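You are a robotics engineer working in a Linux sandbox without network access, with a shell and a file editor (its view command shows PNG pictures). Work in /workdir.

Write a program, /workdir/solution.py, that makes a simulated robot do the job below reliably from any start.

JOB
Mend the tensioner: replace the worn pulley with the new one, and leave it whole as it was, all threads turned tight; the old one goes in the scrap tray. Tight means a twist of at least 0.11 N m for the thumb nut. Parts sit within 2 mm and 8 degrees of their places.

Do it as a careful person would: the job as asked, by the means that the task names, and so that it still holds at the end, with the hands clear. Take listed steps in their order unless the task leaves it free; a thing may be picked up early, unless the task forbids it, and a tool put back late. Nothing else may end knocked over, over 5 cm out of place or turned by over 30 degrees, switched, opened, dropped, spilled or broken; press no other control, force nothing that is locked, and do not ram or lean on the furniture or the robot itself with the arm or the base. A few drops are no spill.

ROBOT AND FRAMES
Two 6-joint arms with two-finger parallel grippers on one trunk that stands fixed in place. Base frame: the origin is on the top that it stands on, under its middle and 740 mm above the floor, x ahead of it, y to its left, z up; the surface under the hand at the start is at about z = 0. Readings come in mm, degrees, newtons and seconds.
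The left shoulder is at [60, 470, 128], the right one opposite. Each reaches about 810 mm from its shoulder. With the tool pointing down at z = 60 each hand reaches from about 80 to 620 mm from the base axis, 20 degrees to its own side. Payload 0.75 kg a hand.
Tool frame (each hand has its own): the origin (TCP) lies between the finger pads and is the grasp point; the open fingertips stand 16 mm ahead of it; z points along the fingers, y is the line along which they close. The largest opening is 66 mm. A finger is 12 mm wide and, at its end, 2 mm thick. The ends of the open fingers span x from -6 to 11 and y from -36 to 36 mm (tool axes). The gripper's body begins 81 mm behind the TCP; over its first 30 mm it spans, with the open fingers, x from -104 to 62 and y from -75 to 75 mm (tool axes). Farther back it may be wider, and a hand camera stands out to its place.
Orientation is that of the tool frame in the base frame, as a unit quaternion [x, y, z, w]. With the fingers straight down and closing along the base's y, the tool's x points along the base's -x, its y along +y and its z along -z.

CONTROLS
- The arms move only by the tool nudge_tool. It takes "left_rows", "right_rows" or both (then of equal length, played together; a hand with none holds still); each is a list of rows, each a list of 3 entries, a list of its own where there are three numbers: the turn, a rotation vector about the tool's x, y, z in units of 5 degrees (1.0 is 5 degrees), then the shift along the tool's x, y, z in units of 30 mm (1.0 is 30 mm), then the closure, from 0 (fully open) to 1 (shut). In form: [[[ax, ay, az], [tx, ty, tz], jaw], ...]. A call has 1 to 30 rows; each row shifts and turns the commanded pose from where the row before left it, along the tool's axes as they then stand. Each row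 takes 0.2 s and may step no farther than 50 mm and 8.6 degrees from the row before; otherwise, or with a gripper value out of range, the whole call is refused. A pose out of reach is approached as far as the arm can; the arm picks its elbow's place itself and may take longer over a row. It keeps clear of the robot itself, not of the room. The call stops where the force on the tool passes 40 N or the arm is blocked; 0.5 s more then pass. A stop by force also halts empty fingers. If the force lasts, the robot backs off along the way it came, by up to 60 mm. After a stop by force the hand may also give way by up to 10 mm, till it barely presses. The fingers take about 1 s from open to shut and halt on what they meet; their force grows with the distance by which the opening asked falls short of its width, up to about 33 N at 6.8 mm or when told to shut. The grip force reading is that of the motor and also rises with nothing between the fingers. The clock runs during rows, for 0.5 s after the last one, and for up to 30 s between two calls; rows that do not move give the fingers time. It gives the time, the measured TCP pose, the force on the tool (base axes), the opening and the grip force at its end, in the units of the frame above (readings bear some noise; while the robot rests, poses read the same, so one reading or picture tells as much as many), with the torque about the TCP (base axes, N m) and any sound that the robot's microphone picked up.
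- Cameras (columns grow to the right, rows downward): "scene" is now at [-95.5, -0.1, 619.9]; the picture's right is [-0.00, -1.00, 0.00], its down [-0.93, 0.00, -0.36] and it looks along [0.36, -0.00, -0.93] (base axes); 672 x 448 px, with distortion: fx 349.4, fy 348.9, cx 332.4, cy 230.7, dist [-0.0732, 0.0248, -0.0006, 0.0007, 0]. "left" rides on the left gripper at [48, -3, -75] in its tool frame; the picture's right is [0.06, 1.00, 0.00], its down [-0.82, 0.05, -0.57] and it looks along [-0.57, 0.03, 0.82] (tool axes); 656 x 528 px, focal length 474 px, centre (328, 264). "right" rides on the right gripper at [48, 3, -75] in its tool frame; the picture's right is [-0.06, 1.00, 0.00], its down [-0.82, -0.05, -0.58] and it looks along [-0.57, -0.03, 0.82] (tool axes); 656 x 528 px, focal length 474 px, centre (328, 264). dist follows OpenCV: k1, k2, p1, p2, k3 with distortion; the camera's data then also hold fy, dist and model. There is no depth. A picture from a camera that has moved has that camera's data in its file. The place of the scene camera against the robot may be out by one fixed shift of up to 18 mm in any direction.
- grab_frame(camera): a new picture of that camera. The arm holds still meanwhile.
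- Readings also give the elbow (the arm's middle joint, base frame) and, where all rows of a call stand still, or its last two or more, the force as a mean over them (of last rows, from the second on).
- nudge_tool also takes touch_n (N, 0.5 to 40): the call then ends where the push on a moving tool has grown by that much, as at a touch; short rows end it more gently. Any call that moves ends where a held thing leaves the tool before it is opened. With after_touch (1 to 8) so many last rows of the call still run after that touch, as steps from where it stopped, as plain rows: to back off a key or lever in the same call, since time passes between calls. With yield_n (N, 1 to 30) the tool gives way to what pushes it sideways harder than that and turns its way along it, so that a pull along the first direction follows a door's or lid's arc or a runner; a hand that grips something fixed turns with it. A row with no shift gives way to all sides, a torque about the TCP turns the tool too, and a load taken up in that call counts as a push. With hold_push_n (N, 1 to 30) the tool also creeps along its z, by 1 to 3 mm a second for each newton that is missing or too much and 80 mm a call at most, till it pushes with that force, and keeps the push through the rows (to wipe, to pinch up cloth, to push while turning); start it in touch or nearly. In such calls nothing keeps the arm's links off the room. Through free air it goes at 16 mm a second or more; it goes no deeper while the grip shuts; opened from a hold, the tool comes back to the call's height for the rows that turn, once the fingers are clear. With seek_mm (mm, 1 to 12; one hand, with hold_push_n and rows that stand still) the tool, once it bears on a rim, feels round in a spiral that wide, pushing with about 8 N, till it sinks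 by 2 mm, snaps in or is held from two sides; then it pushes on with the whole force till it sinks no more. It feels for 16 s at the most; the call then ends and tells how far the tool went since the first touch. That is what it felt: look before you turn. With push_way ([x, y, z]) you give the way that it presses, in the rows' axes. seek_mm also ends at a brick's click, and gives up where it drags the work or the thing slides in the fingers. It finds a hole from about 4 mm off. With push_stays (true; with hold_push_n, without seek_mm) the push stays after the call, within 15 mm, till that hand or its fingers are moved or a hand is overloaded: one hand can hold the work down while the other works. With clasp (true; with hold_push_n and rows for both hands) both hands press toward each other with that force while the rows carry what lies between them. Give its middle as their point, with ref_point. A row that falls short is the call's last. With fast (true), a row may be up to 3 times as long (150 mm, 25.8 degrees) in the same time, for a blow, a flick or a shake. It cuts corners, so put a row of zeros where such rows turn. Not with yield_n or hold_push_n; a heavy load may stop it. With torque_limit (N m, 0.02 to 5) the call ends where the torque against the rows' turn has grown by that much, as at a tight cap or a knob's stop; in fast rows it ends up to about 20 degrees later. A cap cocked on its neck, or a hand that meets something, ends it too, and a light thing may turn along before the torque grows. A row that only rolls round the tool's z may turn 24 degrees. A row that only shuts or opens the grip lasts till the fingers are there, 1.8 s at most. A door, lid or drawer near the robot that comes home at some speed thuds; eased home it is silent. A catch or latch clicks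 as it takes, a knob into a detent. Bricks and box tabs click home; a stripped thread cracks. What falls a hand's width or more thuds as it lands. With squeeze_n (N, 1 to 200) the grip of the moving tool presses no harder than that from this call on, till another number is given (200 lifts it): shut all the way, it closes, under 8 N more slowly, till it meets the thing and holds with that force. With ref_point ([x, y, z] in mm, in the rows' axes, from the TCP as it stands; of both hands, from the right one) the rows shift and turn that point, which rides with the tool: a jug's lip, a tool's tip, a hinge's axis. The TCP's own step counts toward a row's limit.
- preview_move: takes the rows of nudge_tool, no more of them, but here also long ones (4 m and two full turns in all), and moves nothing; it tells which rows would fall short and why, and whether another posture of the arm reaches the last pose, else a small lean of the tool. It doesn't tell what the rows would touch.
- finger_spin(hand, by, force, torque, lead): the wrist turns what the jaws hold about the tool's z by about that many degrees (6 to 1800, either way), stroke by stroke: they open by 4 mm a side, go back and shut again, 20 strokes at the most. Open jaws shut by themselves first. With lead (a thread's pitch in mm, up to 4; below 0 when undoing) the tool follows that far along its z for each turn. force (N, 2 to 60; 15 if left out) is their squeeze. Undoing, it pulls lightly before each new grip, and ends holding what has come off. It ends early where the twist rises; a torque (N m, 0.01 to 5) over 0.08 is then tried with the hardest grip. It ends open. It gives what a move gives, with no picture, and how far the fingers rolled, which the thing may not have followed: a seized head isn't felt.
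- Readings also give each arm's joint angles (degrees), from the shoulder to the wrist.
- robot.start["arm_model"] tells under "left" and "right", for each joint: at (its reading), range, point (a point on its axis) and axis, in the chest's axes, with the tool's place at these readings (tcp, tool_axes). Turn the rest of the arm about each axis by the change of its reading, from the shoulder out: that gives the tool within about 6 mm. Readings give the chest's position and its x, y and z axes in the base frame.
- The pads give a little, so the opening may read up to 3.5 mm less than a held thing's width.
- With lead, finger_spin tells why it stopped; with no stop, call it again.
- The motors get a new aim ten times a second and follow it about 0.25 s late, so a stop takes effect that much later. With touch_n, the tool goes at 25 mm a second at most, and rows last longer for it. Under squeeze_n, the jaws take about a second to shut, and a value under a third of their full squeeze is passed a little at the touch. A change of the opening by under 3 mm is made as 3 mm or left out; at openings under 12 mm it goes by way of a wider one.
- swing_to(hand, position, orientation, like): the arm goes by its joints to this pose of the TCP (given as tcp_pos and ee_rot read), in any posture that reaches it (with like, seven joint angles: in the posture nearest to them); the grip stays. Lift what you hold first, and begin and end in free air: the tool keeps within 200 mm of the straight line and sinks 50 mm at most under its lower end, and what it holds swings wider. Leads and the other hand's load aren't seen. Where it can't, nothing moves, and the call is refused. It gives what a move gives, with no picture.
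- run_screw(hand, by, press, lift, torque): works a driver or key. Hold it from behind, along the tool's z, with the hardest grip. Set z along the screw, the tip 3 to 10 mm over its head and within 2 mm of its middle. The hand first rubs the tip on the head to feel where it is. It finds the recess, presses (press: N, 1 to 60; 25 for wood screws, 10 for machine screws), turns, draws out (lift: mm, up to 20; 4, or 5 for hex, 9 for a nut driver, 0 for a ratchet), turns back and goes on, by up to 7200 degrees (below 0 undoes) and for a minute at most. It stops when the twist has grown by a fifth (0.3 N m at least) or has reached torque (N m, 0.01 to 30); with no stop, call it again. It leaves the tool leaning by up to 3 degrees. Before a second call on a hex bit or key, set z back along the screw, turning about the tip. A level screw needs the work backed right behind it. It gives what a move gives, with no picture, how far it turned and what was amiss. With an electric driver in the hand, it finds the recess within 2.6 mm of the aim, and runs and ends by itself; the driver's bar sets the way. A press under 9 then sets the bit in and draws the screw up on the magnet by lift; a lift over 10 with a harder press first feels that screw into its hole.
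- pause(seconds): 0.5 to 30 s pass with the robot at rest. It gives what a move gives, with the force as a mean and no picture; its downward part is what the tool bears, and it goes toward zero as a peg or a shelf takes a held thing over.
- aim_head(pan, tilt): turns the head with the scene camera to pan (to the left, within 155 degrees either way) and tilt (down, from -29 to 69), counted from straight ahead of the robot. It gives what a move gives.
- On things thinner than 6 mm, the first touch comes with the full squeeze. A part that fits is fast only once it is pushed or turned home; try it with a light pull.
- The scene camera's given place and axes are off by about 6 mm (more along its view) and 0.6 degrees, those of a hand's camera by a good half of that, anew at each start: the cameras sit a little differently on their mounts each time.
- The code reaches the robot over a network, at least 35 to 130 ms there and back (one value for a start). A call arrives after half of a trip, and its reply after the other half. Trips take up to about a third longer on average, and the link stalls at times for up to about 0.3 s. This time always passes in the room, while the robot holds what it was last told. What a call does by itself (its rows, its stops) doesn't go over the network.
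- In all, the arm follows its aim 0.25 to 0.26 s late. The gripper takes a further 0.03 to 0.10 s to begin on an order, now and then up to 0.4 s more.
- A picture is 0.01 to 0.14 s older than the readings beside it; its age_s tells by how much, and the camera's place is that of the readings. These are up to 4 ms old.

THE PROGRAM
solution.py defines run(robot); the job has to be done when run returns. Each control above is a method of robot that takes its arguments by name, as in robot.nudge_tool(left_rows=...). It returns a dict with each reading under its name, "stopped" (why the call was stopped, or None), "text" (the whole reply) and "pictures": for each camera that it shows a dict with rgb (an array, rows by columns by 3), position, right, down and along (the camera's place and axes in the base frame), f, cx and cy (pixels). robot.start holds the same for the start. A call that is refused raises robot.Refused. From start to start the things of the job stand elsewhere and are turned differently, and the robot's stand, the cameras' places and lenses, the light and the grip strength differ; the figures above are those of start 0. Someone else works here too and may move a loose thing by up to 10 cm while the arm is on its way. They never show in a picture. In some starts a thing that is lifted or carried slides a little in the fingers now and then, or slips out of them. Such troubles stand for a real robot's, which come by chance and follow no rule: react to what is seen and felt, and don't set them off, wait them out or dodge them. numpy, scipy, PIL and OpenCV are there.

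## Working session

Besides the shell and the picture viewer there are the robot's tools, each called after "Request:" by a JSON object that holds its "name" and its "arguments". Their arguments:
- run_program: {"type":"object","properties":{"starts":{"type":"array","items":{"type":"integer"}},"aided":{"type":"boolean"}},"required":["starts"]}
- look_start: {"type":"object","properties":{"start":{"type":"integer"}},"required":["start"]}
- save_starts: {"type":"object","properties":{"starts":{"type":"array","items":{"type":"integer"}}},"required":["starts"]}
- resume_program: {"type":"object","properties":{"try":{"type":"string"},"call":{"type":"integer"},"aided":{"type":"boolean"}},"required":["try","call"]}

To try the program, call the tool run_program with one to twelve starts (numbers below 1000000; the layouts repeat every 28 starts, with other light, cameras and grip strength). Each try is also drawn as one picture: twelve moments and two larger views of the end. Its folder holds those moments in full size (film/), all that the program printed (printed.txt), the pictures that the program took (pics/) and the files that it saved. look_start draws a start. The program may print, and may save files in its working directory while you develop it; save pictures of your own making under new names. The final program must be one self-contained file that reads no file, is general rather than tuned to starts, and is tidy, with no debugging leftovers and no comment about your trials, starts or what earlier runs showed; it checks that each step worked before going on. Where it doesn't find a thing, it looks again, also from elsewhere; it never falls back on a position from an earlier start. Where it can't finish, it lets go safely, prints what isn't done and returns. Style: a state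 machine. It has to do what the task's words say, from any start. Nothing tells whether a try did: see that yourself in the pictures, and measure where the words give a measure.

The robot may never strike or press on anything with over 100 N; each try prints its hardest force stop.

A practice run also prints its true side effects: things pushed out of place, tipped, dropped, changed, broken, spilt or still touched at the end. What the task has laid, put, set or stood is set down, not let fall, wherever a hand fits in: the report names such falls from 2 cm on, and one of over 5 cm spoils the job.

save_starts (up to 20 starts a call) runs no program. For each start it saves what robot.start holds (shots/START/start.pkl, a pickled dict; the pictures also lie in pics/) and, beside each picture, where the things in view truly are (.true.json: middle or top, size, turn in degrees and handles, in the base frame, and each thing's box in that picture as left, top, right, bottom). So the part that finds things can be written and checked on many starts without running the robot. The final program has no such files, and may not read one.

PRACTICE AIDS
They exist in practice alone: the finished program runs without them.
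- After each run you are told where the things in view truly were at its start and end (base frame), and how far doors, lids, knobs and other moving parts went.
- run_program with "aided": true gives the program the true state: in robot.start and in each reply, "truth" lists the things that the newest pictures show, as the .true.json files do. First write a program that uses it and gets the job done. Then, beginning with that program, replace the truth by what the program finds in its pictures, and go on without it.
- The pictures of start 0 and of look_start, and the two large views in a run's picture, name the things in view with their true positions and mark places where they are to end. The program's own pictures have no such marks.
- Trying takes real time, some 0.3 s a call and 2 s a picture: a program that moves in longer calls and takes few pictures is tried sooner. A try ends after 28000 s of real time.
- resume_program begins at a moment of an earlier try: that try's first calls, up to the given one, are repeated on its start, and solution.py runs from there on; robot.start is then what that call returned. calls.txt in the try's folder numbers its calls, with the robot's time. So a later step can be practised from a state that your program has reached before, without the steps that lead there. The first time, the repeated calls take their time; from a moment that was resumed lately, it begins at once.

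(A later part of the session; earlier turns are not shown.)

```bash
cd /workdir; cat dev/src/e_arm.py
```

```text
# ------------------------------------------------------------------- arms

class Trouble(Exception):
    """A step did not work out."""


JOINTS = [0, 1, 3, 4, 5, 6]
TIP = shift(z=16)


class Chain:
    """An arm's kinematics as its motors tell them, out to the middle of the fingertips."""

    def __init__(self, start, side):
        model = start["arm_model"][side]
        chest = pose(np.transpose(start["chest axes"]), start["chest position"])
        axes = np.array(model["axis"])[JOINTS] @ chest[:3, :3].T
        self.axes = axes / np.linalg.norm(axes, axis=1, keepdims=True)
        self.points = apply(chest, model["point"])[JOINTS]
        self.zero = np.array(model["at"])[JOINTS]
        self.limits = np.array(model["range"])[JOINTS].T
        self.tip = chest @ pose(turn(turn_of(np.transpose(model["tool_axes"]))), model["tcp"]) @ TIP

    def linearised(self, joints):
        """The tip's pose, and its twist for each degree of each joint."""
        frame, axes, points = np.eye(4), [], []
        for axis, point, angle in zip(self.axes, self.points, joints - self.zero):
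            axes.append(frame[:3, :3] @ axis)
            points.append(apply(frame, point))
            rotation = turn(axis * angle)
            frame = frame @ pose(rotation, point - rotation @ point)
        frame = frame @ self.tip
        return frame, np.c_[np.radians(np.cross(axes, frame[:3, 3] - points)), axes].T

    def forward(self, joints):
        return self.linearised(joints)[0]

    def tool(self, joints):
        return self.forward(joints) @ inverse(TIP)

    def solve(self, target, joints):
        for _ in range(60):
            frame, slopes = self.linearised(joints)
            step = np.linalg.lstsq(slopes, twist_between(frame, target), rcond=None)[0]
            joints = joints + step * min(1, 20 / (abs(step).max() + 1e-9))
            if abs(step).max() < 0.01:
                return joints
        raise Trouble("a pose is out of reach")


class Calibration:
    """Kalman filter over what lies between an arm's readings and its fingertips' true pose.

    Its state: six joint offsets, the base's shift, the hand's twist, and the
    slide and turn on the table of the thing that the hand camera measures against.
    """

    SPREAD = np.array([1.2, 0.7, 0.7, 3.5, 2, 2, 12, 12, 3, 0.7, 0.7, 1, 0.3, 0.3, 0.3, 2, 2, 0.7])

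    def __init__(self, chain):
        self.chain = chain
        self.state = np.zeros(18)
        self.covariance = np.diag(self.SPREAD ** 2)

    def forward(self, joints, state=None):
        state = self.state if state is None else state
        return shift(*state[6:9]) @ self.chain.forward(joints + state[:6]) @ nudged(np.eye(4), state[9:15])

    def solve(self, target, joints):
        target = shift(*-self.state[6:9]) @ target @ inverse(nudged(np.eye(4), self.state[9:15]))
        return self.chain.solve(target, joints + self.state[:6]) - self.state[:6]

    def doubt_anchor(self, slide, yaw):
        self.covariance[15:, 15:] += np.diag([slide, slide, yaw]) ** 2

    def update(self, joints, measured, spread, anchor):
        """Takes in a hand pose measured against the anchor; returns the anchor's corrected pose."""
        def moved(state):
            return nudged(anchor, np.r_[state[15:17], 0, 0, 0, state[17]])

        def miss(state):
            return twist_between(self.forward(joints, state), moved(state) @ inverse(anchor) @ measured)

        noise = np.diag(spread ** 2 + np.repeat([0.3, 0.12], 3) ** 2)
        state = self.state
        for _ in range(2):
            here = miss(state)
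            slopes = np.transpose([(here - miss(state + step)) / 0.01 for step in 0.01 * np.eye(18)])
            gain = self.covariance @ slopes.T @ np.linalg.inv(slopes @ self.covariance @ slopes.T + noise)
            state = self.state + gain @ (here + slopes @ (state - self.state))
        self.covariance = self.covariance - gain @ slopes @ self.covariance + np.diag((0.01 * self.SPREAD) ** 2)
        self.state = np.r_[state[:15], 0, 0, 0]
        return moved(state)


class Slack:
    """How far each soft joint rests from its aim: by sag, by friction against its last motion, and by drift."""

    FRICTION = np.array([0.15, 0.4, 0.23, 0.15, 0.18, 0.18])
    SCATTER = np.array([0.1, 0.16, 0.2, 0.13, 0.19, 0.2])

    def __init__(self):
        self.drift = np.zeros(6)

    def aim(self, joints, ways=0):
        """The aim that stops joints there if they come that way, or leaves them at rest."""
        upper, fore = np.sin(np.radians([joints[1], joints[1] + joints[2]]))
        sag = np.array([0, upper + 0.96 * fore, 0.31 * fore, 0, 0.06, 0])
        return joints + self.drift - sag + (self.FRICTION + 0.53 * abs(sag)) * ways

    def learn(self, aim, joints, ways):
        self.drift += 0.25 * abs(ways) * np.clip(aim - self.aim(joints, ways), -0.7, 0.7)


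class Arm:
    """One arm.  Its frame is the fingertips' true pose, as well as that is known."""

    WIDEST = 66.0

    def __init__(self, robot, side):
        self.robot, self.side = robot, side
        self.chain = Chain(robot.start, side)
        self.calibration, self.slack = Calibration(self.chain), Slack()
        self.held = self.grip = self.aim = None
        self.jaw = 0.0
        self.resting = self.calibrated = self.sure = False
        self.read(robot.start)
        camera = robot.start["pictures"][side]
        axes = turn(turn_of(np.c_[camera["right"], camera["down"], camera["along"]]))
        self.mount = inverse(self.frame) @ pose(axes, camera["position"])

    def read(self, reply):
        reading = {key[len(self.side) + 1:]: value for key, value in reply.items() if key.startswith(self.side)}
        tip = pose(Rotation.from_quat(reading["ee_rot"]).as_matrix(), reading["tcp_pos"]) @ TIP
        self.joints = self.chain.solve(tip, np.array(reading["joint angles"])[JOINTS])
        self.opening, self.force = reading["opening"], np.array(reading["force"])
        self.torque = -float(tip[:3, 2] @ reading["moment"])
        self.place(self.calibration.forward(self.joints))

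    def place(self, frame):
        self.frame = frame
        if self.held:
            self.held.frame = frame @ self.grip

    def call(self, control, **arguments):
        try:
            reply = getattr(self.robot, control)(**arguments)
        except self.robot.Refused as refusal:
            raise Trouble(f"{control} was refused: {refusal}") from refusal
        if self.side + "_tcp_pos" in reply:
            self.read(reply)
        return reply

    def view(self, masked=True):
        picture = self.call("grab_frame", camera=self.side)["pictures"][self.side]
        return View(picture, self.frame, self.mount, self.opening if masked else None)

    @property
    def shoulder(self):
        return self.chain.points[1] + self.calibration.state[6:9]

    def bearing_to(self, place):
        return bearing(place[:2] - self.shoulder[:2])

    def distance_to(self, place):
        return length(place[:2] - self.shoulder[:2])

    def relax(self):
        """Puts the aim where the arm is, for when the robot itself has moved the aim."""
        self.slack = Slack()
        self.aim = self.slack.aim(self.joints)
        target = self.chain.tool(self.aim)
        self.call("swing_to", hand=self.side, position=target[:3, 3].tolist(),
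                  orientation=Rotation.from_matrix(target[:3, :3]).as_quat().tolist(),
                  like=np.insert(self.aim, 2, 0).tolist())

    def rows(self, aims, split=True):
        rows, last = [], self.chain.tool(self.aim)
        for aim in aims:
            twist = twist_between(last, self.chain.tool(aim))
            count = 1 + split * int(max(length(twist[:3]) / 48, length(twist[3:]) / 8.4))
            for _ in range(count):
                step = inverse(last) @ nudged(last, twist / count)
                rows.append([(turn_of(step[:3, :3]) / 5).tolist(), (step[:3, 3] / 30).tolist(), self.jaw])
                last = last @ step
        return rows

    def send(self, aims, **options):
        rows, self.aim = self.rows(aims), aims[-1]
        for first in range(0, len(rows), 30):
            stopped = self.call("nudge_tool", **{self.side + "_rows": rows[first:first + 30]}, **options)["stopped"]
            if stopped:
                self.relax()
                raise Trouble(f"the {self.side} arm stopped: {stopped}")

    def reaches(self, *targets):
        """Whether the arm can take these poses, clear of the robot and of its joints' ends."""
        try:
            aims = [self.posture(target) for target in targets]
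        except Trouble:
            return False
        if np.any(aims < self.chain.limits[0] + [5, 5, 14, 5, 5, 20]) or np.any(aims > self.chain.limits[1] - 20):
            return False
        reply = self.call("preview_move", **{self.side + "_rows": self.rows(aims, split=False)})
        return "fall short" not in reply["text"]

    def posture(self, target):
        waist, roll = np.sign(self.chain.axes[[0, 5], 2]) * [self.bearing_to(target[:3, 3]), self.roll(target)]
        return self.calibration.solve(target, np.array([waist, 10, 90, 0, 80, roll]))

    def roll(self, frame):
        return wrap(bearing(frame[:, 1]) - 90 - self.bearing_to(frame[:3, 3]))

    def move(self, *targets, pace=22.0, free=True):
        """Goes through the poses in straight lines, at up to pace mm a row.

        Each joint's aim leads by its friction.  A free move also tells how great that is.
        """
        last, path = self.frame, [self.joints]
        remainder = self.calibration.solve(last, self.joints) - self.joints
        for target in targets:
            twist = twist_between(last, target)
            if length(twist) < 0.5 and target is not targets[-1]:
                continue
            roll = self.roll(target) - self.roll(last) + self.bearing_to(target[:, 3]) - self.bearing_to(last[:, 3])
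            lean = turn_of(last[:3, :3].T @ turn([0, 0, -roll]) @ target[:3, :3])
            count = 2 + int(1.5 * max(length(twist[:3]) / pace, np.hypot(roll, length(lean)) / 8))
            for part in np.arange(1, count + 1) / count:
                part = part * part * (3 - 2 * part)
                rotation = turn([0, 0, part * roll]) @ last[:3, :3] @ turn(part * lean)
                path.append(self.calibration.solve(pose(rotation, last[:3, 3] + part * twist[:3]), path[-1]) - remainder)
            last = target
        ways, turning, aims = np.zeros(6), self.joints, []
        for joints in path[1:]:
            going = (abs(joints - turning) > 0.06) | ((joints - turning) * ways > 0)
            ways, turning = np.where(going, np.sign(joints - turning), ways), np.where(going, joints, turning)
            aims.append(self.slack.aim(joints, ways))
        self.resting = False
        self.send(aims + aims[-1:])
        if free:
            if abs(self.joints - path[-1]).max() > 3:
                self.relax()
                raise Trouble(f"the {self.side} arm fell short")
            lately = (path[-1] - path[max(0, len(path) - 6)]) * ways > 0.25
            self.slack.learn(self.aim, self.joints, ways * lately)

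    @property
    def slopes(self):
        return self.chain.linearised(self.joints + self.calibration.state[:6])[1]

    def trim(self, twist, weights):
        """Makes a small twist with as few joints as pay, since each joint that moves adds scatter."""
        slopes, wanted = weights @ self.slopes, weights @ twist
        best = (np.inf, None)
        for choice in range(1, 64):
            used = (choice >> np.arange(6) & 1).astype(bool)
            step = np.zeros(6)
            step[used] = np.linalg.lstsq(slopes[:, used], wanted, rcond=None)[0]
            cost = ((slopes @ step - wanted) ** 2).sum() + 0.4 * ((slopes * Slack.SCATTER * used) ** 2).sum()
            if cost < best[0]:
                best = (cost, step)
        ways = np.sign(best[1])
        self.send([self.slack.aim(self.joints + best[1], ways)] * 2)
        self.slack.learn(self.aim, self.joints, ways)

    def align(self, target, tolerance, drop=0.0, tries=12):
        """Trims until the hand is within the tolerance (three shifts, three turns); tells whether it had to.

        With a drop, it stays that far above the target, on the arc that touch_down takes.
        """
        arc = self.slopes[:, 1] / self.slopes[2, 1]
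        weights = np.eye(6)
        weights[:2, 2] = -arc[:2] * bool(drop)
        weights /= np.array(tolerance)[:, None]
        point = self.grip if self.held else np.eye(4)
        for attempt in range(tries + 1):
            twist = twist_between(self.frame @ point, target @ point) + drop * arc
            if length(weights @ twist) < (1 + 0.06 * attempt if attempt < tries else 4):
                return attempt > 0
            self.trim(twist, weights)
        raise Trouble(f"the {self.side} hand does not get into place")

    def touch_down(self, depth, gap=2.0):
        """Lowers the hand by its soft shoulder alone; tells whether it came to rest within depth."""
        goal, height, ways = self.joints, self.frame[2, 3], np.eye(6)[1]
        step = -gap / self.slopes[2, 1]
        while self.frame[2, 3] > height - depth:
            goal, step = goal + (step + 0.22) * ways, 0
            self.send([self.slack.aim(goal, ways)] * 2)
            if goal[1] - self.joints[1] > 0.5:
                return True
        return False

    def set_jaws(self, width, force=200):
        """Opens or shuts the jaws, with no joint pushing either way."""
        neutral = self.slack.aim(self.joints)
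        if abs(neutral - self.aim).max() > 0.35:
            self.send([neutral])
        self.widen(width)
        self.call("nudge_tool", **{self.side + "_rows": [[[0, 0, 0], [0, 0, 0], self.jaw]] * 2}, squeeze_n=force)

    def widen(self, width):
        """Sets the opening that the jaws take on during the next move."""
        self.jaw = 1 - min(width / self.WIDEST, 1)

    def spin(self, angle, step=22.0, **options):
        """Rolls the wrist alone, clockwise as seen from the hand; returns why it stopped, if it did."""
        count = int(np.ceil(abs(angle) / step))
        rows = [[[0, 0, part / 5], [0, 0, 0], self.jaw] for part in [angle / count] * count + [0]]
        self.aim = self.aim + np.eye(6)[5] * angle * np.sign(self.chain.axes[5] @ self.chain.tip[:3, 2])
        stopped = self.call("nudge_tool", **{self.side + "_rows": rows}, **options)["stopped"]
        if stopped:
            self.relax()
        return stopped
```

```bash
cd /workdir; cat dev/src/f_work.py
```

```text
# -------------------------------------------------------- the work in view

CARRY = 88.0        # height of the fingertips on the way across the table


class Missing(Trouble):
    """A thing is not where it was expected."""

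    def __init__(self, body):
        super().__init__(f"the {body.name} is not in sight")
        self.body = body


class Part(Body):
    """A part of the tensioner.  While mounted it stands at its seat, turned by yaw and raised by rise."""

    def __init__(self, name, shape, x, z, mounted=True):
        super().__init__(name, shape)
        self.seat, self.mounted = shift(x, 0, z), mounted
        self.yaw = self.rise = 0.0
        self.threaded = self.tight = shape is NUT
        self.scrapped = False


class Workbench:
    """What is known of the things on the table, and how the cameras keep it true."""

    def __init__(self, robot):
        self.left, self.right = self.arms = Arm(robot, "left"), Arm(robot, "right")
        self.base = Body("tensioner", TENSIONER)
        self.board, self.tray = Body("spare part board", BOARD), Body("scrap tray", TRAY)
        self.worn = Part("worn pulley", WORN_PULLEY, -STUD_X, 41)
        self.spare = Part("new pulley", PULLEY, -STUD_X, 41, mounted=False)
        self.cover = Part("bearing cover", COVER, -STUD_X, 49)
        self.plate = Part("side plate", PLATE, 0, 53)
        self.nuts = [Part("first thumb nut", NUT, -STUD_X, 57), Part("second thumb nut", NUT, STUD_X, 57)]
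        self.parts = [Part("good pulley", PULLEY, STUD_X, 41), self.worn, self.spare, self.plate, *self.nuts,
                      self.cover, Part("other bearing cover", COVER, STUD_X, 49)]
        self.scene = self.room = self.overhang = None

    def seat(self, part, rise=None):
        return self.base.frame @ part.seat @ upright((0, 0, part.rise if rise is None else rise), part.yaw)

    def assembly(self):
        """The tensioner and what is mounted on it."""
        mounted = [part for part in self.parts if part.mounted]
        for part in mounted:
            part.frame = self.seat(part)
        return [self.base, *mounted]

    def others(self, body):
        self.assembly()
        return [other for other in (self.base, self.board, self.tray, *self.parts) if other is not body]

    # ---- scene camera

    def overview(self, pan=0, tilt_down=68):
        for arm in self.arms:
            self.rest(arm)
        self.left.call("aim_head", pan=pan, tilt=tilt_down)
        self.left.call("pause", seconds=0.5)
        return Overview(self.left.call("grab_frame", camera="scene")["pictures"]["scene"])

    def map_table(self):
        """Finds the tensioner, the board and the tray, the bare table and the tall things around it."""
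        bodies = (self.base, self.board, self.tray)
        for head in ((0, 68), (25, 62), (-25, 62), (0, 55)):
            scene = self.overview(*head)
            frames = (scene.tensioner(self.base.frame), scene.board(), scene.tray())
            if all(frame is not None for frame in frames):
                break
        for body, frame in zip(bodies, frames):
            if frame is not None and (body.frame is None or length((frame - body.frame)[:2, 3]) > 8):
                body.frame = frame
            if body.frame is None:
                raise Missing(body)
        self.chart(scene)

    def chart(self, scene):
        self.scene = scene
        self.room = scene.depth_in(1 - scene.taken())
        self.overhang = scene.depth_in(scene.taken((self.base, self.board, self.tray), 25, 17))

    # ---- hand cameras

    def find_fingers(self, arm):
        """Corrects the hand camera's place by the fingers' outline."""
        view = arm.view(masked=False)
        view.frame = np.eye(4)
        fingers = Body("fingers", finger_shape(arm.opening), np.eye(4))
        view.frame = inverse(view.search([fingers], 12, lifts=np.arange(-12, 13, 1.5), step=1))
        view.fit([fingers], {view: [3, 3, 3, 0.3, 0.3, 0.3]})
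        if view.support(fingers)[0] > 0.6:
            arm.mount = view.camera
            return True
        return False

    def calibrate(self, arm):
        """Learns the arm's errors from several views of the tensioner."""
        for turned in (-40, 80, None):
            if self.find_fingers(arm):
                break
            if turned is None:
                raise Trouble(f"the {arm.side} camera does not show the fingers clearly")
            arm.move(arm.frame @ upright((0, 0, 0), turned))
        ahead = arm.bearing_to(self.base.place)
        for turned, height, doubt in ((0, 140, 40), (50, 115, 12), (-50, 115, 12), (0, 100, 12)):
            middle = self.base.place - max(0, arm.distance_to(self.base.place) - 535) * heading(ahead)
            target = downward(middle + [0, 0, height] - 15 * heading(ahead + turned), ahead + turned)
            if not turned or arm.reaches(target):
                arm.move(target, pace=35)
                self.sight(arm, doubt, steady=True)
        arm.calibrated = True

    def view_from(self, arm):
        """A new picture.  It also shows how a held part lies between the fingers."""
        view, part = arm.view(), arm.held
        if not part:
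            return view
        if arm.opening < 0.7 * part.shape.width:
            raise Trouble(f"the {part.name} slipped out of the fingers")
        view.frame, fits = np.eye(4), []
        spread = [2, 1, 1.5, 1.5, 4, 3 if part.shape.period else 0]
        for pitch in (None, 0, -15, 15, -30, 30):
            part.frame = nudged(arm.grip, np.eye(6)[4] * (pitch or 0))
            if pitch is not None:
                part.frame = view.search([part], 8, lifts=(-4, 0, 4), step=1) @ part.frame
            view.fit([part], {part: spread})
            fits.append((view.support(part)[0], part.frame))
            if fits[-1][0] > 0.72:
                break
        share, grip = max(fits, key=lambda fit: fit[0])
        if share > 0.45:
            arm.grip = grip
        arm.sure = share > 0.45
        view.frame = arm.frame
        arm.place(arm.frame)
        return view

    def sight(self, arm, doubt=3, steady=False):
        """Measures the hand against the tensioner, which is sought within doubt and then farther."""
        view, bodies = self.view_from(arm), self.assembly()
        held = [arm.held] if arm.held else []
        for reach in (reach for reach in (3, 12, 40) if reach >= doubt):
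            view.frame = arm.frame
            self.assembly()
            if reach > 12:
                view.frame = inverse(view.search(bodies[:3], reach, (-6, 0, 6), (-12, 0, 12), 4, held)) @ view.frame
            if reach > 3:
                view.frame = inverse(view.search(bodies, 9, (-3, 0, 3), (-5, 0, 5), 1.5, held)) @ view.frame
            loose = {part: [0.2, 0.2, 0.5 if part.shape is NUT else 0.15, 0.2, 0.2, 4 if part.shape.period else 0]
                     for part in bodies[1:]}
            loose[view] = np.repeat([reach / 2, reach / 5], 3)
            spread = view.fit(bodies, loose, held, (12, 8, 5, 3, 2.5) if reach > 3 else (7, 4, 2.5))[view]
            shares, counts = np.transpose([view.support(body, bodies + held) for body in bodies])
            if shares @ counts > max(0.6 * counts.sum(), 40) and (shares[0] > 0.65 or counts[0] < 30):
                break
        else:
            raise Missing(self.base)
        for part, share, count in list(zip(bodies, shares, counts))[1:]:
            if part.shape.period == 60 and share < 0.55 and count > 60:
                part.frame = view.search([part], 0, range(-30, 30, 2), others=bodies + held) @ part.frame
            part.yaw = bearing((inverse(self.base.frame) @ part.frame)[:, 0])
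        surprise = twist_between(arm.frame, view.frame)
        if not steady:
            arm.calibration.doubt_anchor(length(surprise[:2]) ** 2, 2 * surprise[5] ** 2)
        relative = inverse(self.base.frame) @ view.frame
        self.base.frame = arm.calibration.update(arm.joints, view.frame, spread, self.base.frame)
        view.frame = self.base.frame @ relative
        arm.place(view.frame)
        self.assembly()
        return view

    def gauge(self, view, part, span):
        """Measures how high a part stands on its stud, within span of what is known; False if it is not there."""
        others = self.assembly()
        lifts = [lift for lift in np.arange(-span, span + 0.1, 0.5) if part.rise + lift > -1]
        yaws = range(-30, 30, 4) if part.shape.period == 60 else (0,)
        part.frame = view.search([part], 0, yaws, lifts, 0.5, others) @ part.frame
        view.fit([part], {part: [0.15, 0.15, 1, 0.5, 0.5, 3 if part.shape.period else 0]}, others, (4, 2.5))
        if view.support(part, others)[0] < 0.5:
            return False
        found = inverse(self.base.frame @ part.seat) @ part.frame
        part.rise, part.yaw = found[2, 3], bearing(found[:, 0])
        return length(found[:2, 3]) < 1.5

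    def locate(self, view, body, reaches=(4, 20, 50)):
        """Measures a thing that lies about where it was last seen."""
        start, period = body.frame, body.shape.period
        others = [other for other in self.others(body) if other is not self.board]
        for reach in reaches:
            body.frame = start
            yaws = np.arange(-period / 2, period / 2 + 1, 5) if reach > 5 or period < 90 else (0,)
            body.frame = view.search([body], reach, yaws, (0,), min(1 + reach / 15, 3), others) @ start
            view.fit([body], {body: [3, 3, 0.1, 0.7, 0.7, 4 if period else 0]}, others, (10, 7, 4, 2.5))
            share, count = view.support(body, others)
            if share > 0.65 and count > 15 + 0.1 * len(body.shape.points):
                return
        body.frame = start
        raise Missing(body)

    def detect(self, view, part, spot):
        """Seeks a part around the spot, whatever it lies on and however it leans."""
        post = Body("post", NUT, self.base.frame @ shift(70, 16, 37))
        for other in (post, *self.others(part)):
            if other.shape is part.shape:
                view.mask_body(other)
        period, start, fits = part.shape.period, part.frame, []
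        for level in (2, 12, 23, 40, 54):
            part.frame = shift(*spot[:2], level)
            flat = view.search([part], 75, np.arange(0, max(period, 1), 5), step=3) @ part.frame
            for lean in (np.zeros(3), *(22 * heading(way) for way in range(0, 360, 60))):
                part.frame = nudged(flat, np.r_[0, 0, 0, lean])
                view.fit([part], {part: [4, 4, 5, 8, 8, 4 if period else 0]}, (), (10, 7, 5, 4, 2.5))
                share, count = view.support(part)
                fits.append((share * (count > 0.4 * len(part.shape.points)) - tilt(part.frame) / 300, part.frame))
        share, frame = max(fits, key=lambda fit: fit[0])
        part.frame = frame if share > 0.65 else start
        return share > 0.65

    # ---- room for the hands

    def rest(self, arm):
        if not arm.resting:
            lifted = shift(z=max(0, 130 - arm.frame[2, 3])) @ arm.frame
            arm.move(lifted, downward((290, 430 * np.sign(arm.shoulder[1]), 205), 0), pace=40)
            arm.resting = True

    def travel(self, arm, target):
        """Goes up, across and down."""
        arm.move(*(self.above(frame) for frame in (arm.frame, target)), target, pace=32)

    @staticmethod
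    def above(frame):
        return shift(z=max(0, CARRY - frame[2, 3])) @ frame

    def crowding(self, hand, part):
        """How badly the hand, open around the part, would get in the way of other things."""
        gap = min(part.shape.width + 14, Arm.WIDEST) / 2
        fingers = apply(hand, [(x - back * (x < 0) * 0.36, side * (gap + wide * (1.5 + 0.46 * back)), -back)
                               for x in (-1.5, 9) for side in (-1, 1) for wide in (0, 1) for back in range(1, 50, 5)])
        total = max(-1 - fingers[:, 2].min(), 0)
        for body in self.others(part):
            local = apply(inverse(body.frame), fingers)
            for distance, _, top in body.shape.prisms:
                total += np.maximum(np.minimum(3 - distance(local), top - local[:, 2]), 0).max()
        outline = apply(hand, [(x, side * y, -97) for x, y in ((-112, 26), (-70, 26), (-25, 78), (25, 78), (65, 10))
                               for side in (-1, 1)])
        total += 0.03 * max(-disc(95, -20)(outline).min(), 0)
        return total + 0.3 * np.maximum(self.overhang(outline) - 0.6 * (outline[:, 2] - 90), 0).max()

    def best_hand(self, arm, part, hands, costs=None):
        """Index of the pose, among those offered, that has room and is the least awkward."""
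        costs = [self.crowding(hand, part) + abs(arm.roll(hand)) / 60 + (costs[k] if costs else 0)
                 for k, hand in enumerate(hands)]
        for index in np.argsort(costs)[:30]:
            if arm.reaches(self.above(hands[index]), hands[index]):
                return index
        raise Trouble(f"the {arm.side} hand finds no room for the {part.name}")

    def free_places(self, arm, part):
        """Level poses for the held part on bare table, and what each costs."""
        places = self.scene.grid[::7, ::7].reshape(-1, 2)
        away = places - arm.shoulder[:2]
        reach = np.linalg.norm(away, axis=1)
        ends = np.array([places + side * max(part.shape.reach - 12, 0) * away / reach[:, None] for side in (-1, 0, 1)])
        room = self.room(ends)
        for other in self.others(part):
            local = apply(inverse(other.frame), np.dstack([ends, np.zeros(ends.shape[:2])]))
            room = np.minimum(room, other.shape.footprint(local))
        room = room.min(0) - part.shape.width / 2
        costs = disc(0, *self.seat(part)[:2, 3])(places) / 80 + np.maximum(38 - room, 0) / 6
        usable = (room > 22) & (reach > 230) & (reach < 520) & (disc(150)(places) > 0) & (places[:, 0] < 270)
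        turned = bearing(inverse(arm.grip)[:, 1]) - 90
        best = [k for k in np.argsort(costs) if usable[k]][:120]
        return [upright((*places[k], 0), bearing(away[k]) - turned) for k in best], list(costs[best])
```

```bash
cd /workdir; cat dev/src/a_geom.py dev/src/b_shapes.py dev/src/c_view.py
```

```text
"""Mends the tensioner: swaps its worn pulley for the spare one.

The scene camera tells roughly where things stand.  Each hand camera then
fits edge models of the parts to its pictures, which gives the true pose of
the fingertips against the work; the arm's own readings only bridge the way
from one picture to the next.  Lengths are in mm, angles in degrees.
"""
from collections import Counter
from enum import Enum, auto

import cv2
import numpy as np
from scipy.spatial.transform import Rotation


# ------------------------------------------------------------------ poses

def turn(vector):
    """Rotation matrix of a rotation vector given in degrees."""
    return cv2.Rodrigues(np.radians(np.asarray(vector, float)))[0]


def turn_of(matrix):
    return Rotation.from_matrix(matrix).as_rotvec(degrees=True)


def pose(rotation=np.eye(3), place=(0, 0, 0)):
    result = np.eye(4)
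    result[:3, :3] = rotation
    result[:3, 3] = place
    return result


def shift(x=0.0, y=0.0, z=0.0):
    return pose(place=(x, y, z))


def upright(place, yaw):
    return pose(turn([0, 0, yaw]), place)


def downward(place, yaw):
    """Hand pose with the fingers down and the camera looking toward yaw."""
    return pose(turn([0, 0, yaw]) @ np.diag([-1.0, 1.0, -1.0]), place)


def inverse(frame):
    return np.linalg.inv(frame)


def apply(frame, points):
    return np.asarray(points, float) @ frame[:3, :3].T + frame[:3, 3]


def bearing(vector):
    return float(np.degrees(np.arctan2(vector[1], vector[0])))


def heading(yaw):
    return np.array([np.cos(np.radians(yaw)), np.sin(np.radians(yaw)), 0.0])


def wrap(angle, period=360.0):
    return (angle + period / 2) % period - period / 2


def length(vector):
    return float(np.linalg.norm(vector))


def tilt(frame):
    return float(np.degrees(np.arccos(min(abs(frame[2, 2]), 1))))


def nudged(frame, twist):
    """The frame shifted by twist[:3] and turned about its origin by twist[3:]."""
    return pose(turn(twist[3:]) @ frame[:3, :3], frame[:3, 3] + twist[:3])


def twist_between(start, end):
    return np.r_[end[:3, 3] - start[:3, 3], turn_of(end[:3, :3] @ start[:3, :3].T)]


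# ------------------------------------------------------------ part models

STUD_X = 34.0
STUD_TOP = 66.0

# Weights on red, green and blue that are higher inside an edge than outside.
BRIGHT = np.array([1.0, 1.0, 1.0]) / 3
DARK = -BRIGHT
RED = np.array([0.7, -0.7, 0.0])
GREEN = np.array([-1.0, 0.5, 0.25])
BLUE = np.array([-0.7, 0.0, 0.7])
BROWN = np.array([1.2, -1.2, 0.0])
BRASS = np.array([0.3, 0.6, -1.1])
ANY = np.zeros(3)

ALWAYS, FAR, NEAR = 0, -1, 1    # an edge counts always, or by the side its wall is on


def ring(radius, x=0.0, y=0.0, count=None):
    angle = np.linspace(0, 2 * np.pi, count or int(12 + 4 * np.mean(radius)), endpoint=False)
    return np.c_[x + radius * np.cos(angle), y + radius * np.sin(angle)]


def disc(radius, x=0.0, y=0.0):
    return lambda p: np.hypot(p[..., 0] - x, p[..., 1] - y) - radius


def slab(half_x, half_y, x=0.0, y=0.0):
    return lambda p: np.maximum(abs(p[..., 0] - x) - half_x, abs(p[..., 1] - y) - half_y)


def stadium(half_x, radius):
    return lambda p: np.hypot(np.maximum(abs(p[..., 0]) - half_x, 0), p[..., 1]) - radius


class Shape:
    """A part as the cameras see it: edge samples, and prisms that hide what is behind.

    The origin is the middle of its underside.  It looks the same after a turn
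    by its period; a round part has none.
    """

    def __init__(self, width, height, reach=None, period=0):
        self.width, self.height, self.period = width, height, period
        self.reach = reach or width / 2
        self.points, self.tangents, self.weights = (np.zeros((0, 3)) for _ in range(3))
        self.sides = np.zeros(0)
        self.prisms = []

    def footprint(self, points):
        """Distance from the rectangle that the part takes up on the table."""
        return slab(max(np.sqrt(self.reach ** 2 - self.width ** 2 / 4), self.width / 2), self.width / 2)(points)

    def edge(self, points, tangents, z, weights, side=ALWAYS):
        count = len(points)
        tangents = tangents / np.linalg.norm(tangents, axis=1, keepdims=True)
        self.points = np.r_[self.points, np.c_[points, np.full(count, z)]]
        self.tangents = np.r_[self.tangents, np.c_[tangents, np.zeros(count)]]
        self.weights = np.r_[self.weights, np.tile(weights, (count, 1))]
        self.sides = np.r_[self.sides, np.full(count, side)]
        return self

    def loop(self, outline, *rest):
        """A closed outline with the material on its left."""
        return self.edge(outline, np.roll(outline, -1, 0) - np.roll(outline, 1, 0), *rest)

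    def hole(self, outline, *rest):
        return self.loop(outline[::-1], *rest)

    def box(self, half_x, half_y, y, spacing, *rest, corner=2.0):
        corners = np.array([[-1, -1], [1, -1], [1, 1], [-1, 1]]) * [half_x, half_y] + [0, y]
        for start, end in zip(corners, np.roll(corners, -1, 0)):
            span = length(end - start)
            along = np.linspace(corner, span - corner, int(span / spacing) + 2)[:, None] / span
            self.edge(start + along * (end - start), np.tile(end - start, (len(along), 1)), *rest)
        return self

    def prism(self, distance, bottom, top):
        self.prisms.append((distance, bottom, top))
        return self


def pulley_shape(flank, colour):
    """Twelve teeth; flank holds the radii from a tooth's tip to the next root."""
    def radius(angle):
        return np.interp(abs(wrap(angle - 15, 30)), np.linspace(0, 15, len(flank)), flank)

    def distance(p):
        return np.hypot(p[..., 0], p[..., 1]) - radius(np.degrees(np.arctan2(p[..., 1], p[..., 0])))

    shape = Shape(54, 8, 27, 60).prism(distance, 2.8, 4.8).prism(disc(12), 0, 8)
    shape.loop(ring(radius(np.arange(144) * 2.5), count=144), 4.7, colour)
    for x, y in ring(15.5, count=6):
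        shape.hole(ring(2.55, x, y, 12), 4.7, colour)
    return shape.hole(ring(9.08), 8, colour).hole(ring(3.32), 8, BRIGHT)


def tensioner_shape():
    shape = Shape(84, 22, 95, 360).prism(slab(85, 42), 0, 20.5).prism(slab(58, 11, 5), 22, 38)
    shape.box(84.86, 41.8, 0, 2.5, 20.7, GREEN, FAR)
    shape.box(31.1, 5.57, -33, 1.5, 22.2, BRIGHT, corner=1.0)
    shape.prism(disc(10.2, 70, 16), 22, 49).loop(ring(9.93, 70, 16), 49, DARK, FAR)
    for x in (-STUD_X, STUD_X):
        shape.prism(disc(3, x), 41, STUD_TOP - 1).loop(ring(7.85, x), 40.7, BRIGHT)
        shape.loop(ring(2.03, x), STUD_TOP, ANY).loop(ring(3, x), STUD_TOP - 1, ANY, FAR)
    return shape.loop(ring(4.5, 70, 16), 52, BRIGHT)


def plate_shape():
    end = ring(12.1, count=48)[np.arange(-12, 13)] + [STUD_X, 0]
    side = np.c_[np.linspace(STUD_X, -STUD_X, 36)[1:-1], np.full(34, 12.1)]
    shape = Shape(24, 4, 46, 180).prism(stadium(STUD_X, 12), 0, 4)
    shape.loop(np.r_[end, side, -end, -side], 4, ANY)
    for x in (-STUD_X, STUD_X):
        shape.hole(ring(3.42, x), 4, ANY)
    return shape


def nut_shape():
    shape = Shape(21.5, 13).prism(disc(10.7), 4.5, 12.6)
    shape.loop(ring(10.85), 12.55, DARK, FAR).loop(ring(10.8), 4.5, DARK, NEAR)
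    return shape.hole(ring(3.28), 13.05, BRIGHT)


def cover_shape():
    shape = Shape(20, 4).prism(disc(9.8), 0.6, 3.5)
    shape.loop(ring(9.84), 3.5, BRASS, FAR).loop(ring(9.75), 0.6, BRASS, NEAR)
    return shape.hole(ring(3.6), 3.9, BRASS, FAR)


def tray_shape():
    shape = Shape(100, 25, 82, 180).prism(lambda p: abs(slab(62, 47)(p)) - 3, 0, 24)
    return shape.box(65, 50, 0, 2.5, 24.5, BRASS, FAR, corner=16)


TENSIONER = tensioner_shape()
BOARD = Shape(110, 8, 78, 90).prism(slab(55, 55), 0, 8).prism(disc(6), 8, 23)
TRAY = tray_shape()
PULLEY = pulley_shape([27.33, 27.06, 26.01, 24.04, 22.17, 21.25, 20.98], RED)
WORN_PULLEY = pulley_shape([26.3, 25.3, 23.18, 21.73, 21.03, 20.72, 20.63], BROWN)
PLATE = plate_shape()
NUT = nut_shape()
COVER = cover_shape()


class Body:
    def __init__(self, name, shape, frame=None):
        self.name, self.shape, self.frame = name, shape, frame

    @property
    def place(self):
        return self.frame[:3, 3]


# ------------------------------------------------------------ hand camera

def sample(image, spots):
    flat = spots.reshape(len(spots), -1, 2).astype(np.float32)
    values = cv2.remap(image, flat, None, cv2.INTER_LINEAR, borderMode=cv2.BORDER_REPLICATE)
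    return values.reshape(spots.shape[:-1] + image.shape[2:])


def finger_outline(opening, side):
    """Corners of a finger's outline, in the frame of the fingertips' middle."""
    corners = np.array([[14.9, 16.15, -32], [8.66, 1.43, 0], [8.66, -0.1, 0],
                        [-1.34, -0.1, 0], [-19.5, 5.02, -50]])
    corners[:, 1] = side * (corners[:, 1] + opening / 2)
    return corners


def finger_shape(opening):
    points, tangents = [], []
    for side in (-1, 1):
        corners = finger_outline(opening, side)
        for index, along in ((0, np.linspace(0.25, 0.97, 24)), (1, np.linspace(0.35, 0.65, 2)),
                             (2, np.linspace(0.12, 0.88, 10)), (3, np.linspace(0.04, 1, 24))):
            step = corners[index + 1] - corners[index]
            points += [corners[index] + part * step for part in along]
            tangents += [-side * step / length(step)] * len(along)
    shape = Shape(opening, 0)
    shape.points, shape.tangents = np.array(points), -np.array(tangents)
    shape.weights, shape.sides = np.tile(DARK, (len(points), 1)), np.zeros(len(points))
    return shape


class View:
    """One picture of a hand camera, with the hand pose that it is held to be taken from."""

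    def __init__(self, picture, hand_pose, mount, opening=None):
        self.rgb = picture["rgb"].astype(np.float32)
        self.focal = picture["f"]
        self.centre = np.array([picture["cx"], picture["cy"]]) - 0.5
        self.frame, self.mount = hand_pose, mount
        self.sharp = cv2.GaussianBlur(self.rgb, (0, 0), 0.7)
        self.free = np.zeros(self.rgb.shape[:2], np.float32)
        self.free[4:-4, 4:-4] = 1
        if opening is not None:
            self.mask_fingers(opening)

    def mask_fingers(self, opening):
        for side in (-1, 1):
            corners = finger_outline(opening, side)
            corners[0] += 0.3 * (corners[1] - corners[0])
            corners[4] += 0.3 * (corners[4] - corners[3])
            corners = np.r_[corners, corners[[4, 0]] + [0, side * 150, 0]]
            self.mask(self.project(apply(self.frame, corners)))

    def mask_body(self, body):
        self.mask(cv2.convexHull(self.project(apply(body.frame, body.shape.points)).astype(np.float32)))

    def mask(self, outline):
        outline = [outline.round().astype(np.int32)]
        cv2.fillPoly(self.free, outline, 0)
        cv2.polylines(self.free, outline, True, 0, 7)

    @property
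    def camera(self):
        return self.frame @ self.mount

    def project(self, points):
        local = apply(inverse(self.camera), points)
        return local[..., :2] / np.maximum(local[..., 2:], 1.0) * self.focal + self.centre

    def spots_and_normals(self, points, tangents):
        spots = self.project(points)
        along = self.project(points + 0.05 * tangents) - spots
        along /= np.linalg.norm(along, axis=-1, keepdims=True) + 1e-9
        return spots, np.stack([-along[..., 1], along[..., 0]], -1)

    def hidden(self, points, bodies, own=None):
        result = np.zeros(len(points), bool)
        for body in bodies:
            into = inverse(body.frame)
            local, eye = apply(into, points), apply(into, self.camera[:3, 3])
            margin = -0.4 if body is own else 0.7
            for distance, bottom, top in body.shape.prisms:
                levels = np.linspace(bottom, top, 2 + int((top - bottom) / 5))[:, None]
                part = (levels - local[:, 2]) / (eye[2] - local[:, 2] + 1e-9)
                crossing = local + part[..., None] * (eye - local)
                result |= ((part > 0.004) & (part < 1) & (distance(crossing) < margin)).any(0)
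        return result

    def facing(self, body, others):
        """Indices of the edge samples that no part hides."""
        shape = body.shape
        toward = apply(inverse(body.frame), self.camera[:3, 3]) - shape.points
        wall = toward[:, 0] * shape.tangents[:, 1] - toward[:, 1] * shape.tangents[:, 0]
        bodies = [body] + [other for other in others if other is not body]
        hidden = self.hidden(apply(body.frame, shape.points), bodies, body)
        return np.flatnonzero((shape.sides * wall >= 0) & ~hidden)

    def find_edges(self, body, others, span):
        """Looks for each edge sample along its normal, up to span pixels to each side."""
        shape, index = body.shape, self.facing(body, others)
        spots, normals = self.spots_and_normals(apply(body.frame, shape.points[index]),
                                                shape.tangents[index] @ body.frame[:3, :3].T)
        seen = sample(self.free, spots) > 0.99 if len(index) else np.zeros(0, bool)
        index, spots, normals = index[seen], spots[seen], normals[seen]
        if not len(index):
            return index, spots, normals, np.zeros(0)
        steps = np.arange(-span - 1.5, span + 1.6, 0.5)
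        line = spots[:, None] + steps[:, None] * normals[:, None]
        across = normals[:, None, ::-1] * [1, -1]
        profile = sum(sample(self.sharp, line + k * across) for k in (-1.2, 0, 1.2)) / 3
        drop = profile[:, :-4] - profile[:, 4:]
        weights = shape.weights[index]
        strength = np.where(weights.any(1)[:, None], np.einsum("nkc,nc->nk", drop, weights),
                            np.linalg.norm(drop, axis=2) / np.sqrt(3))
        before, here, after = strength[:, :-2], strength[:, 1:-1], strength[:, 2:]
        steps = steps[3:-3]
        peaks = np.where((here >= before) & (here > after) & (here > 3), here, 0)
        best = (np.arange(len(index)), (peaks * np.exp(-(steps / span) ** 2)).argmax(1))
        bend = np.minimum(before[best] - 2 * here[best] + after[best], -1e-6)
        offset = steps[best[1]] + 0.5 * np.clip((before[best] - after[best]) / (2 * bend), -1, 1)
        trust = peaks[best] ** 2 / (peaks[best] ** 2 + 8.0 ** 2)
        return index, spots + offset[:, None] * normals, normals, trust

    def support(self, body, others=()):
        """Share of the body's visible edge samples that the picture bears out, and their count."""
        index, spots, normals, trust = self.find_edges(body, others, 3)
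        if not len(index):
            return 0.0, 0
        miss = ((self.project(apply(body.frame, body.shape.points[index])) - spots) * normals).sum(1)
        return float(np.mean((abs(miss) < 1.3) & (trust > 0.2))), len(index)

    def fit(self, bodies, loose, others=(), spans=(7, 4, 2.5)):
        """Moves what is loose until the bodies' edges lie on those of the picture.

        loose maps bodies, or this view for the hand, to the spread of their present
        pose (three shifts, three turns).  Returns the spread that is left for each.
        """
        movers = list(loose)
        starts = [mover.frame for mover in movers]
        prior = 1 / np.maximum(np.concatenate([loose[mover] for mover in movers]), 1e-3) ** 2
        twists = np.zeros(len(prior))
        for span in spans:
            found = [self.find_edges(body, [*bodies, *others], span) for body in bodies]
            for scale in (span / 2, span / 3, span / 4):
                normal, pull = np.diag(prior), prior * twists
                for body, (index, spots, normals, trust) in zip(bodies, found):
                    points = apply(body.frame, body.shape.points[index])
                    miss = ((self.project(points) - spots) * normals).sum(1)
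                    slope = self.slope(points, normals)
                    rows = np.zeros((len(index), len(prior)))
                    for k, mover in enumerate(movers):
                        if mover is body or mover is self:
                            lever = np.radians(np.cross(points - mover.frame[:3, 3], slope))
                            rows[:, 6 * k:6 * k + 6] = np.c_[slope, lever] * (1 if mover is body else -1)
                    weight = trust / (1 + (miss / scale) ** 2) ** 2
                    normal = normal + rows.T @ (rows * weight[:, None])
                    pull = pull + rows.T @ (weight * miss)
                twists = twists - np.linalg.solve(normal, pull)
                for mover, start, twist in zip(movers, starts, twists.reshape(-1, 6)):
                    mover.frame = nudged(start, twist)
        return dict(zip(movers, np.sqrt(np.diag(np.linalg.inv(normal))).reshape(-1, 6)))

    def slope(self, points, normals):
        """Pixels along the normals for each mm that the points move."""
        local = apply(inverse(self.camera), points)
        depthwise = -(normals * local[:, :2]).sum(1) / local[:, 2]
        return np.c_[normals, depthwise] * (self.focal / local[:, 2:]) @ self.camera[:3, :3].T

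    def match(self, bodies, moves, blur, others=()):
        """How well the bodies' edges fit the picture after each of the rigid moves."""
        image = cv2.GaussianBlur(self.rgb, (0, 0), blur)
        moves, total, count = np.asarray(moves), 0.0, 0
        for body in bodies:
            shape, index = body.shape, self.facing(body, [*bodies, *others])
            index = index[::1 + len(index) // 130]
            if not len(index):
                continue
            frames = moves @ body.frame
            rotations = frames[:, :3, :3].transpose(0, 2, 1)
            spots, normals = self.spots_and_normals(shape.points[index] @ rotations + frames[:, None, :3, 3],
                                                    shape.tangents[index] @ rotations)
            inner, outer = spots - 1.3 * blur * normals, spots + 1.3 * blur * normals
            drop = sample(image, inner) - sample(image, outer)
            weights = shape.weights[index]
            strength = np.where(weights.any(1), (drop * weights).sum(-1), np.linalg.norm(drop, axis=-1) / 3)
            seen = sample(self.free, inner) * sample(self.free, outer)
            total = total + (np.tanh(strength / 20) * seen).sum(1)
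            count += len(index)
        return total / max(count, 1) + np.zeros(len(moves))

    def search(self, bodies, reach, yaws=(0,), lifts=(0,), step=2.5, others=()):
        """The rigid move of the bodies, within reach sideways, that fits the picture best."""
        middle = shift(*bodies[0].frame[:3, 3])
        offsets = np.arange(-round(reach / step), round(reach / step) + 1) * step
        slides = np.array([shift(x, y) for x in offsets for y in offsets if np.hypot(x, y) <= reach + step / 2])
        blur = max(1.0, 0.45 * step * self.focal / length(middle[:3, 3] - self.camera[:3, 3]))
        best = (-np.inf, None)
        for lift in lifts:
            for yaw in yaws:
                moves = slides @ (middle @ upright((0, 0, lift), yaw) @ inverse(middle))
                scores = self.match(bodies, moves, blur, others)
                if scores.max() > best[0]:
                    best = (scores.max(), moves[scores.argmax()])
        return best[1]
```

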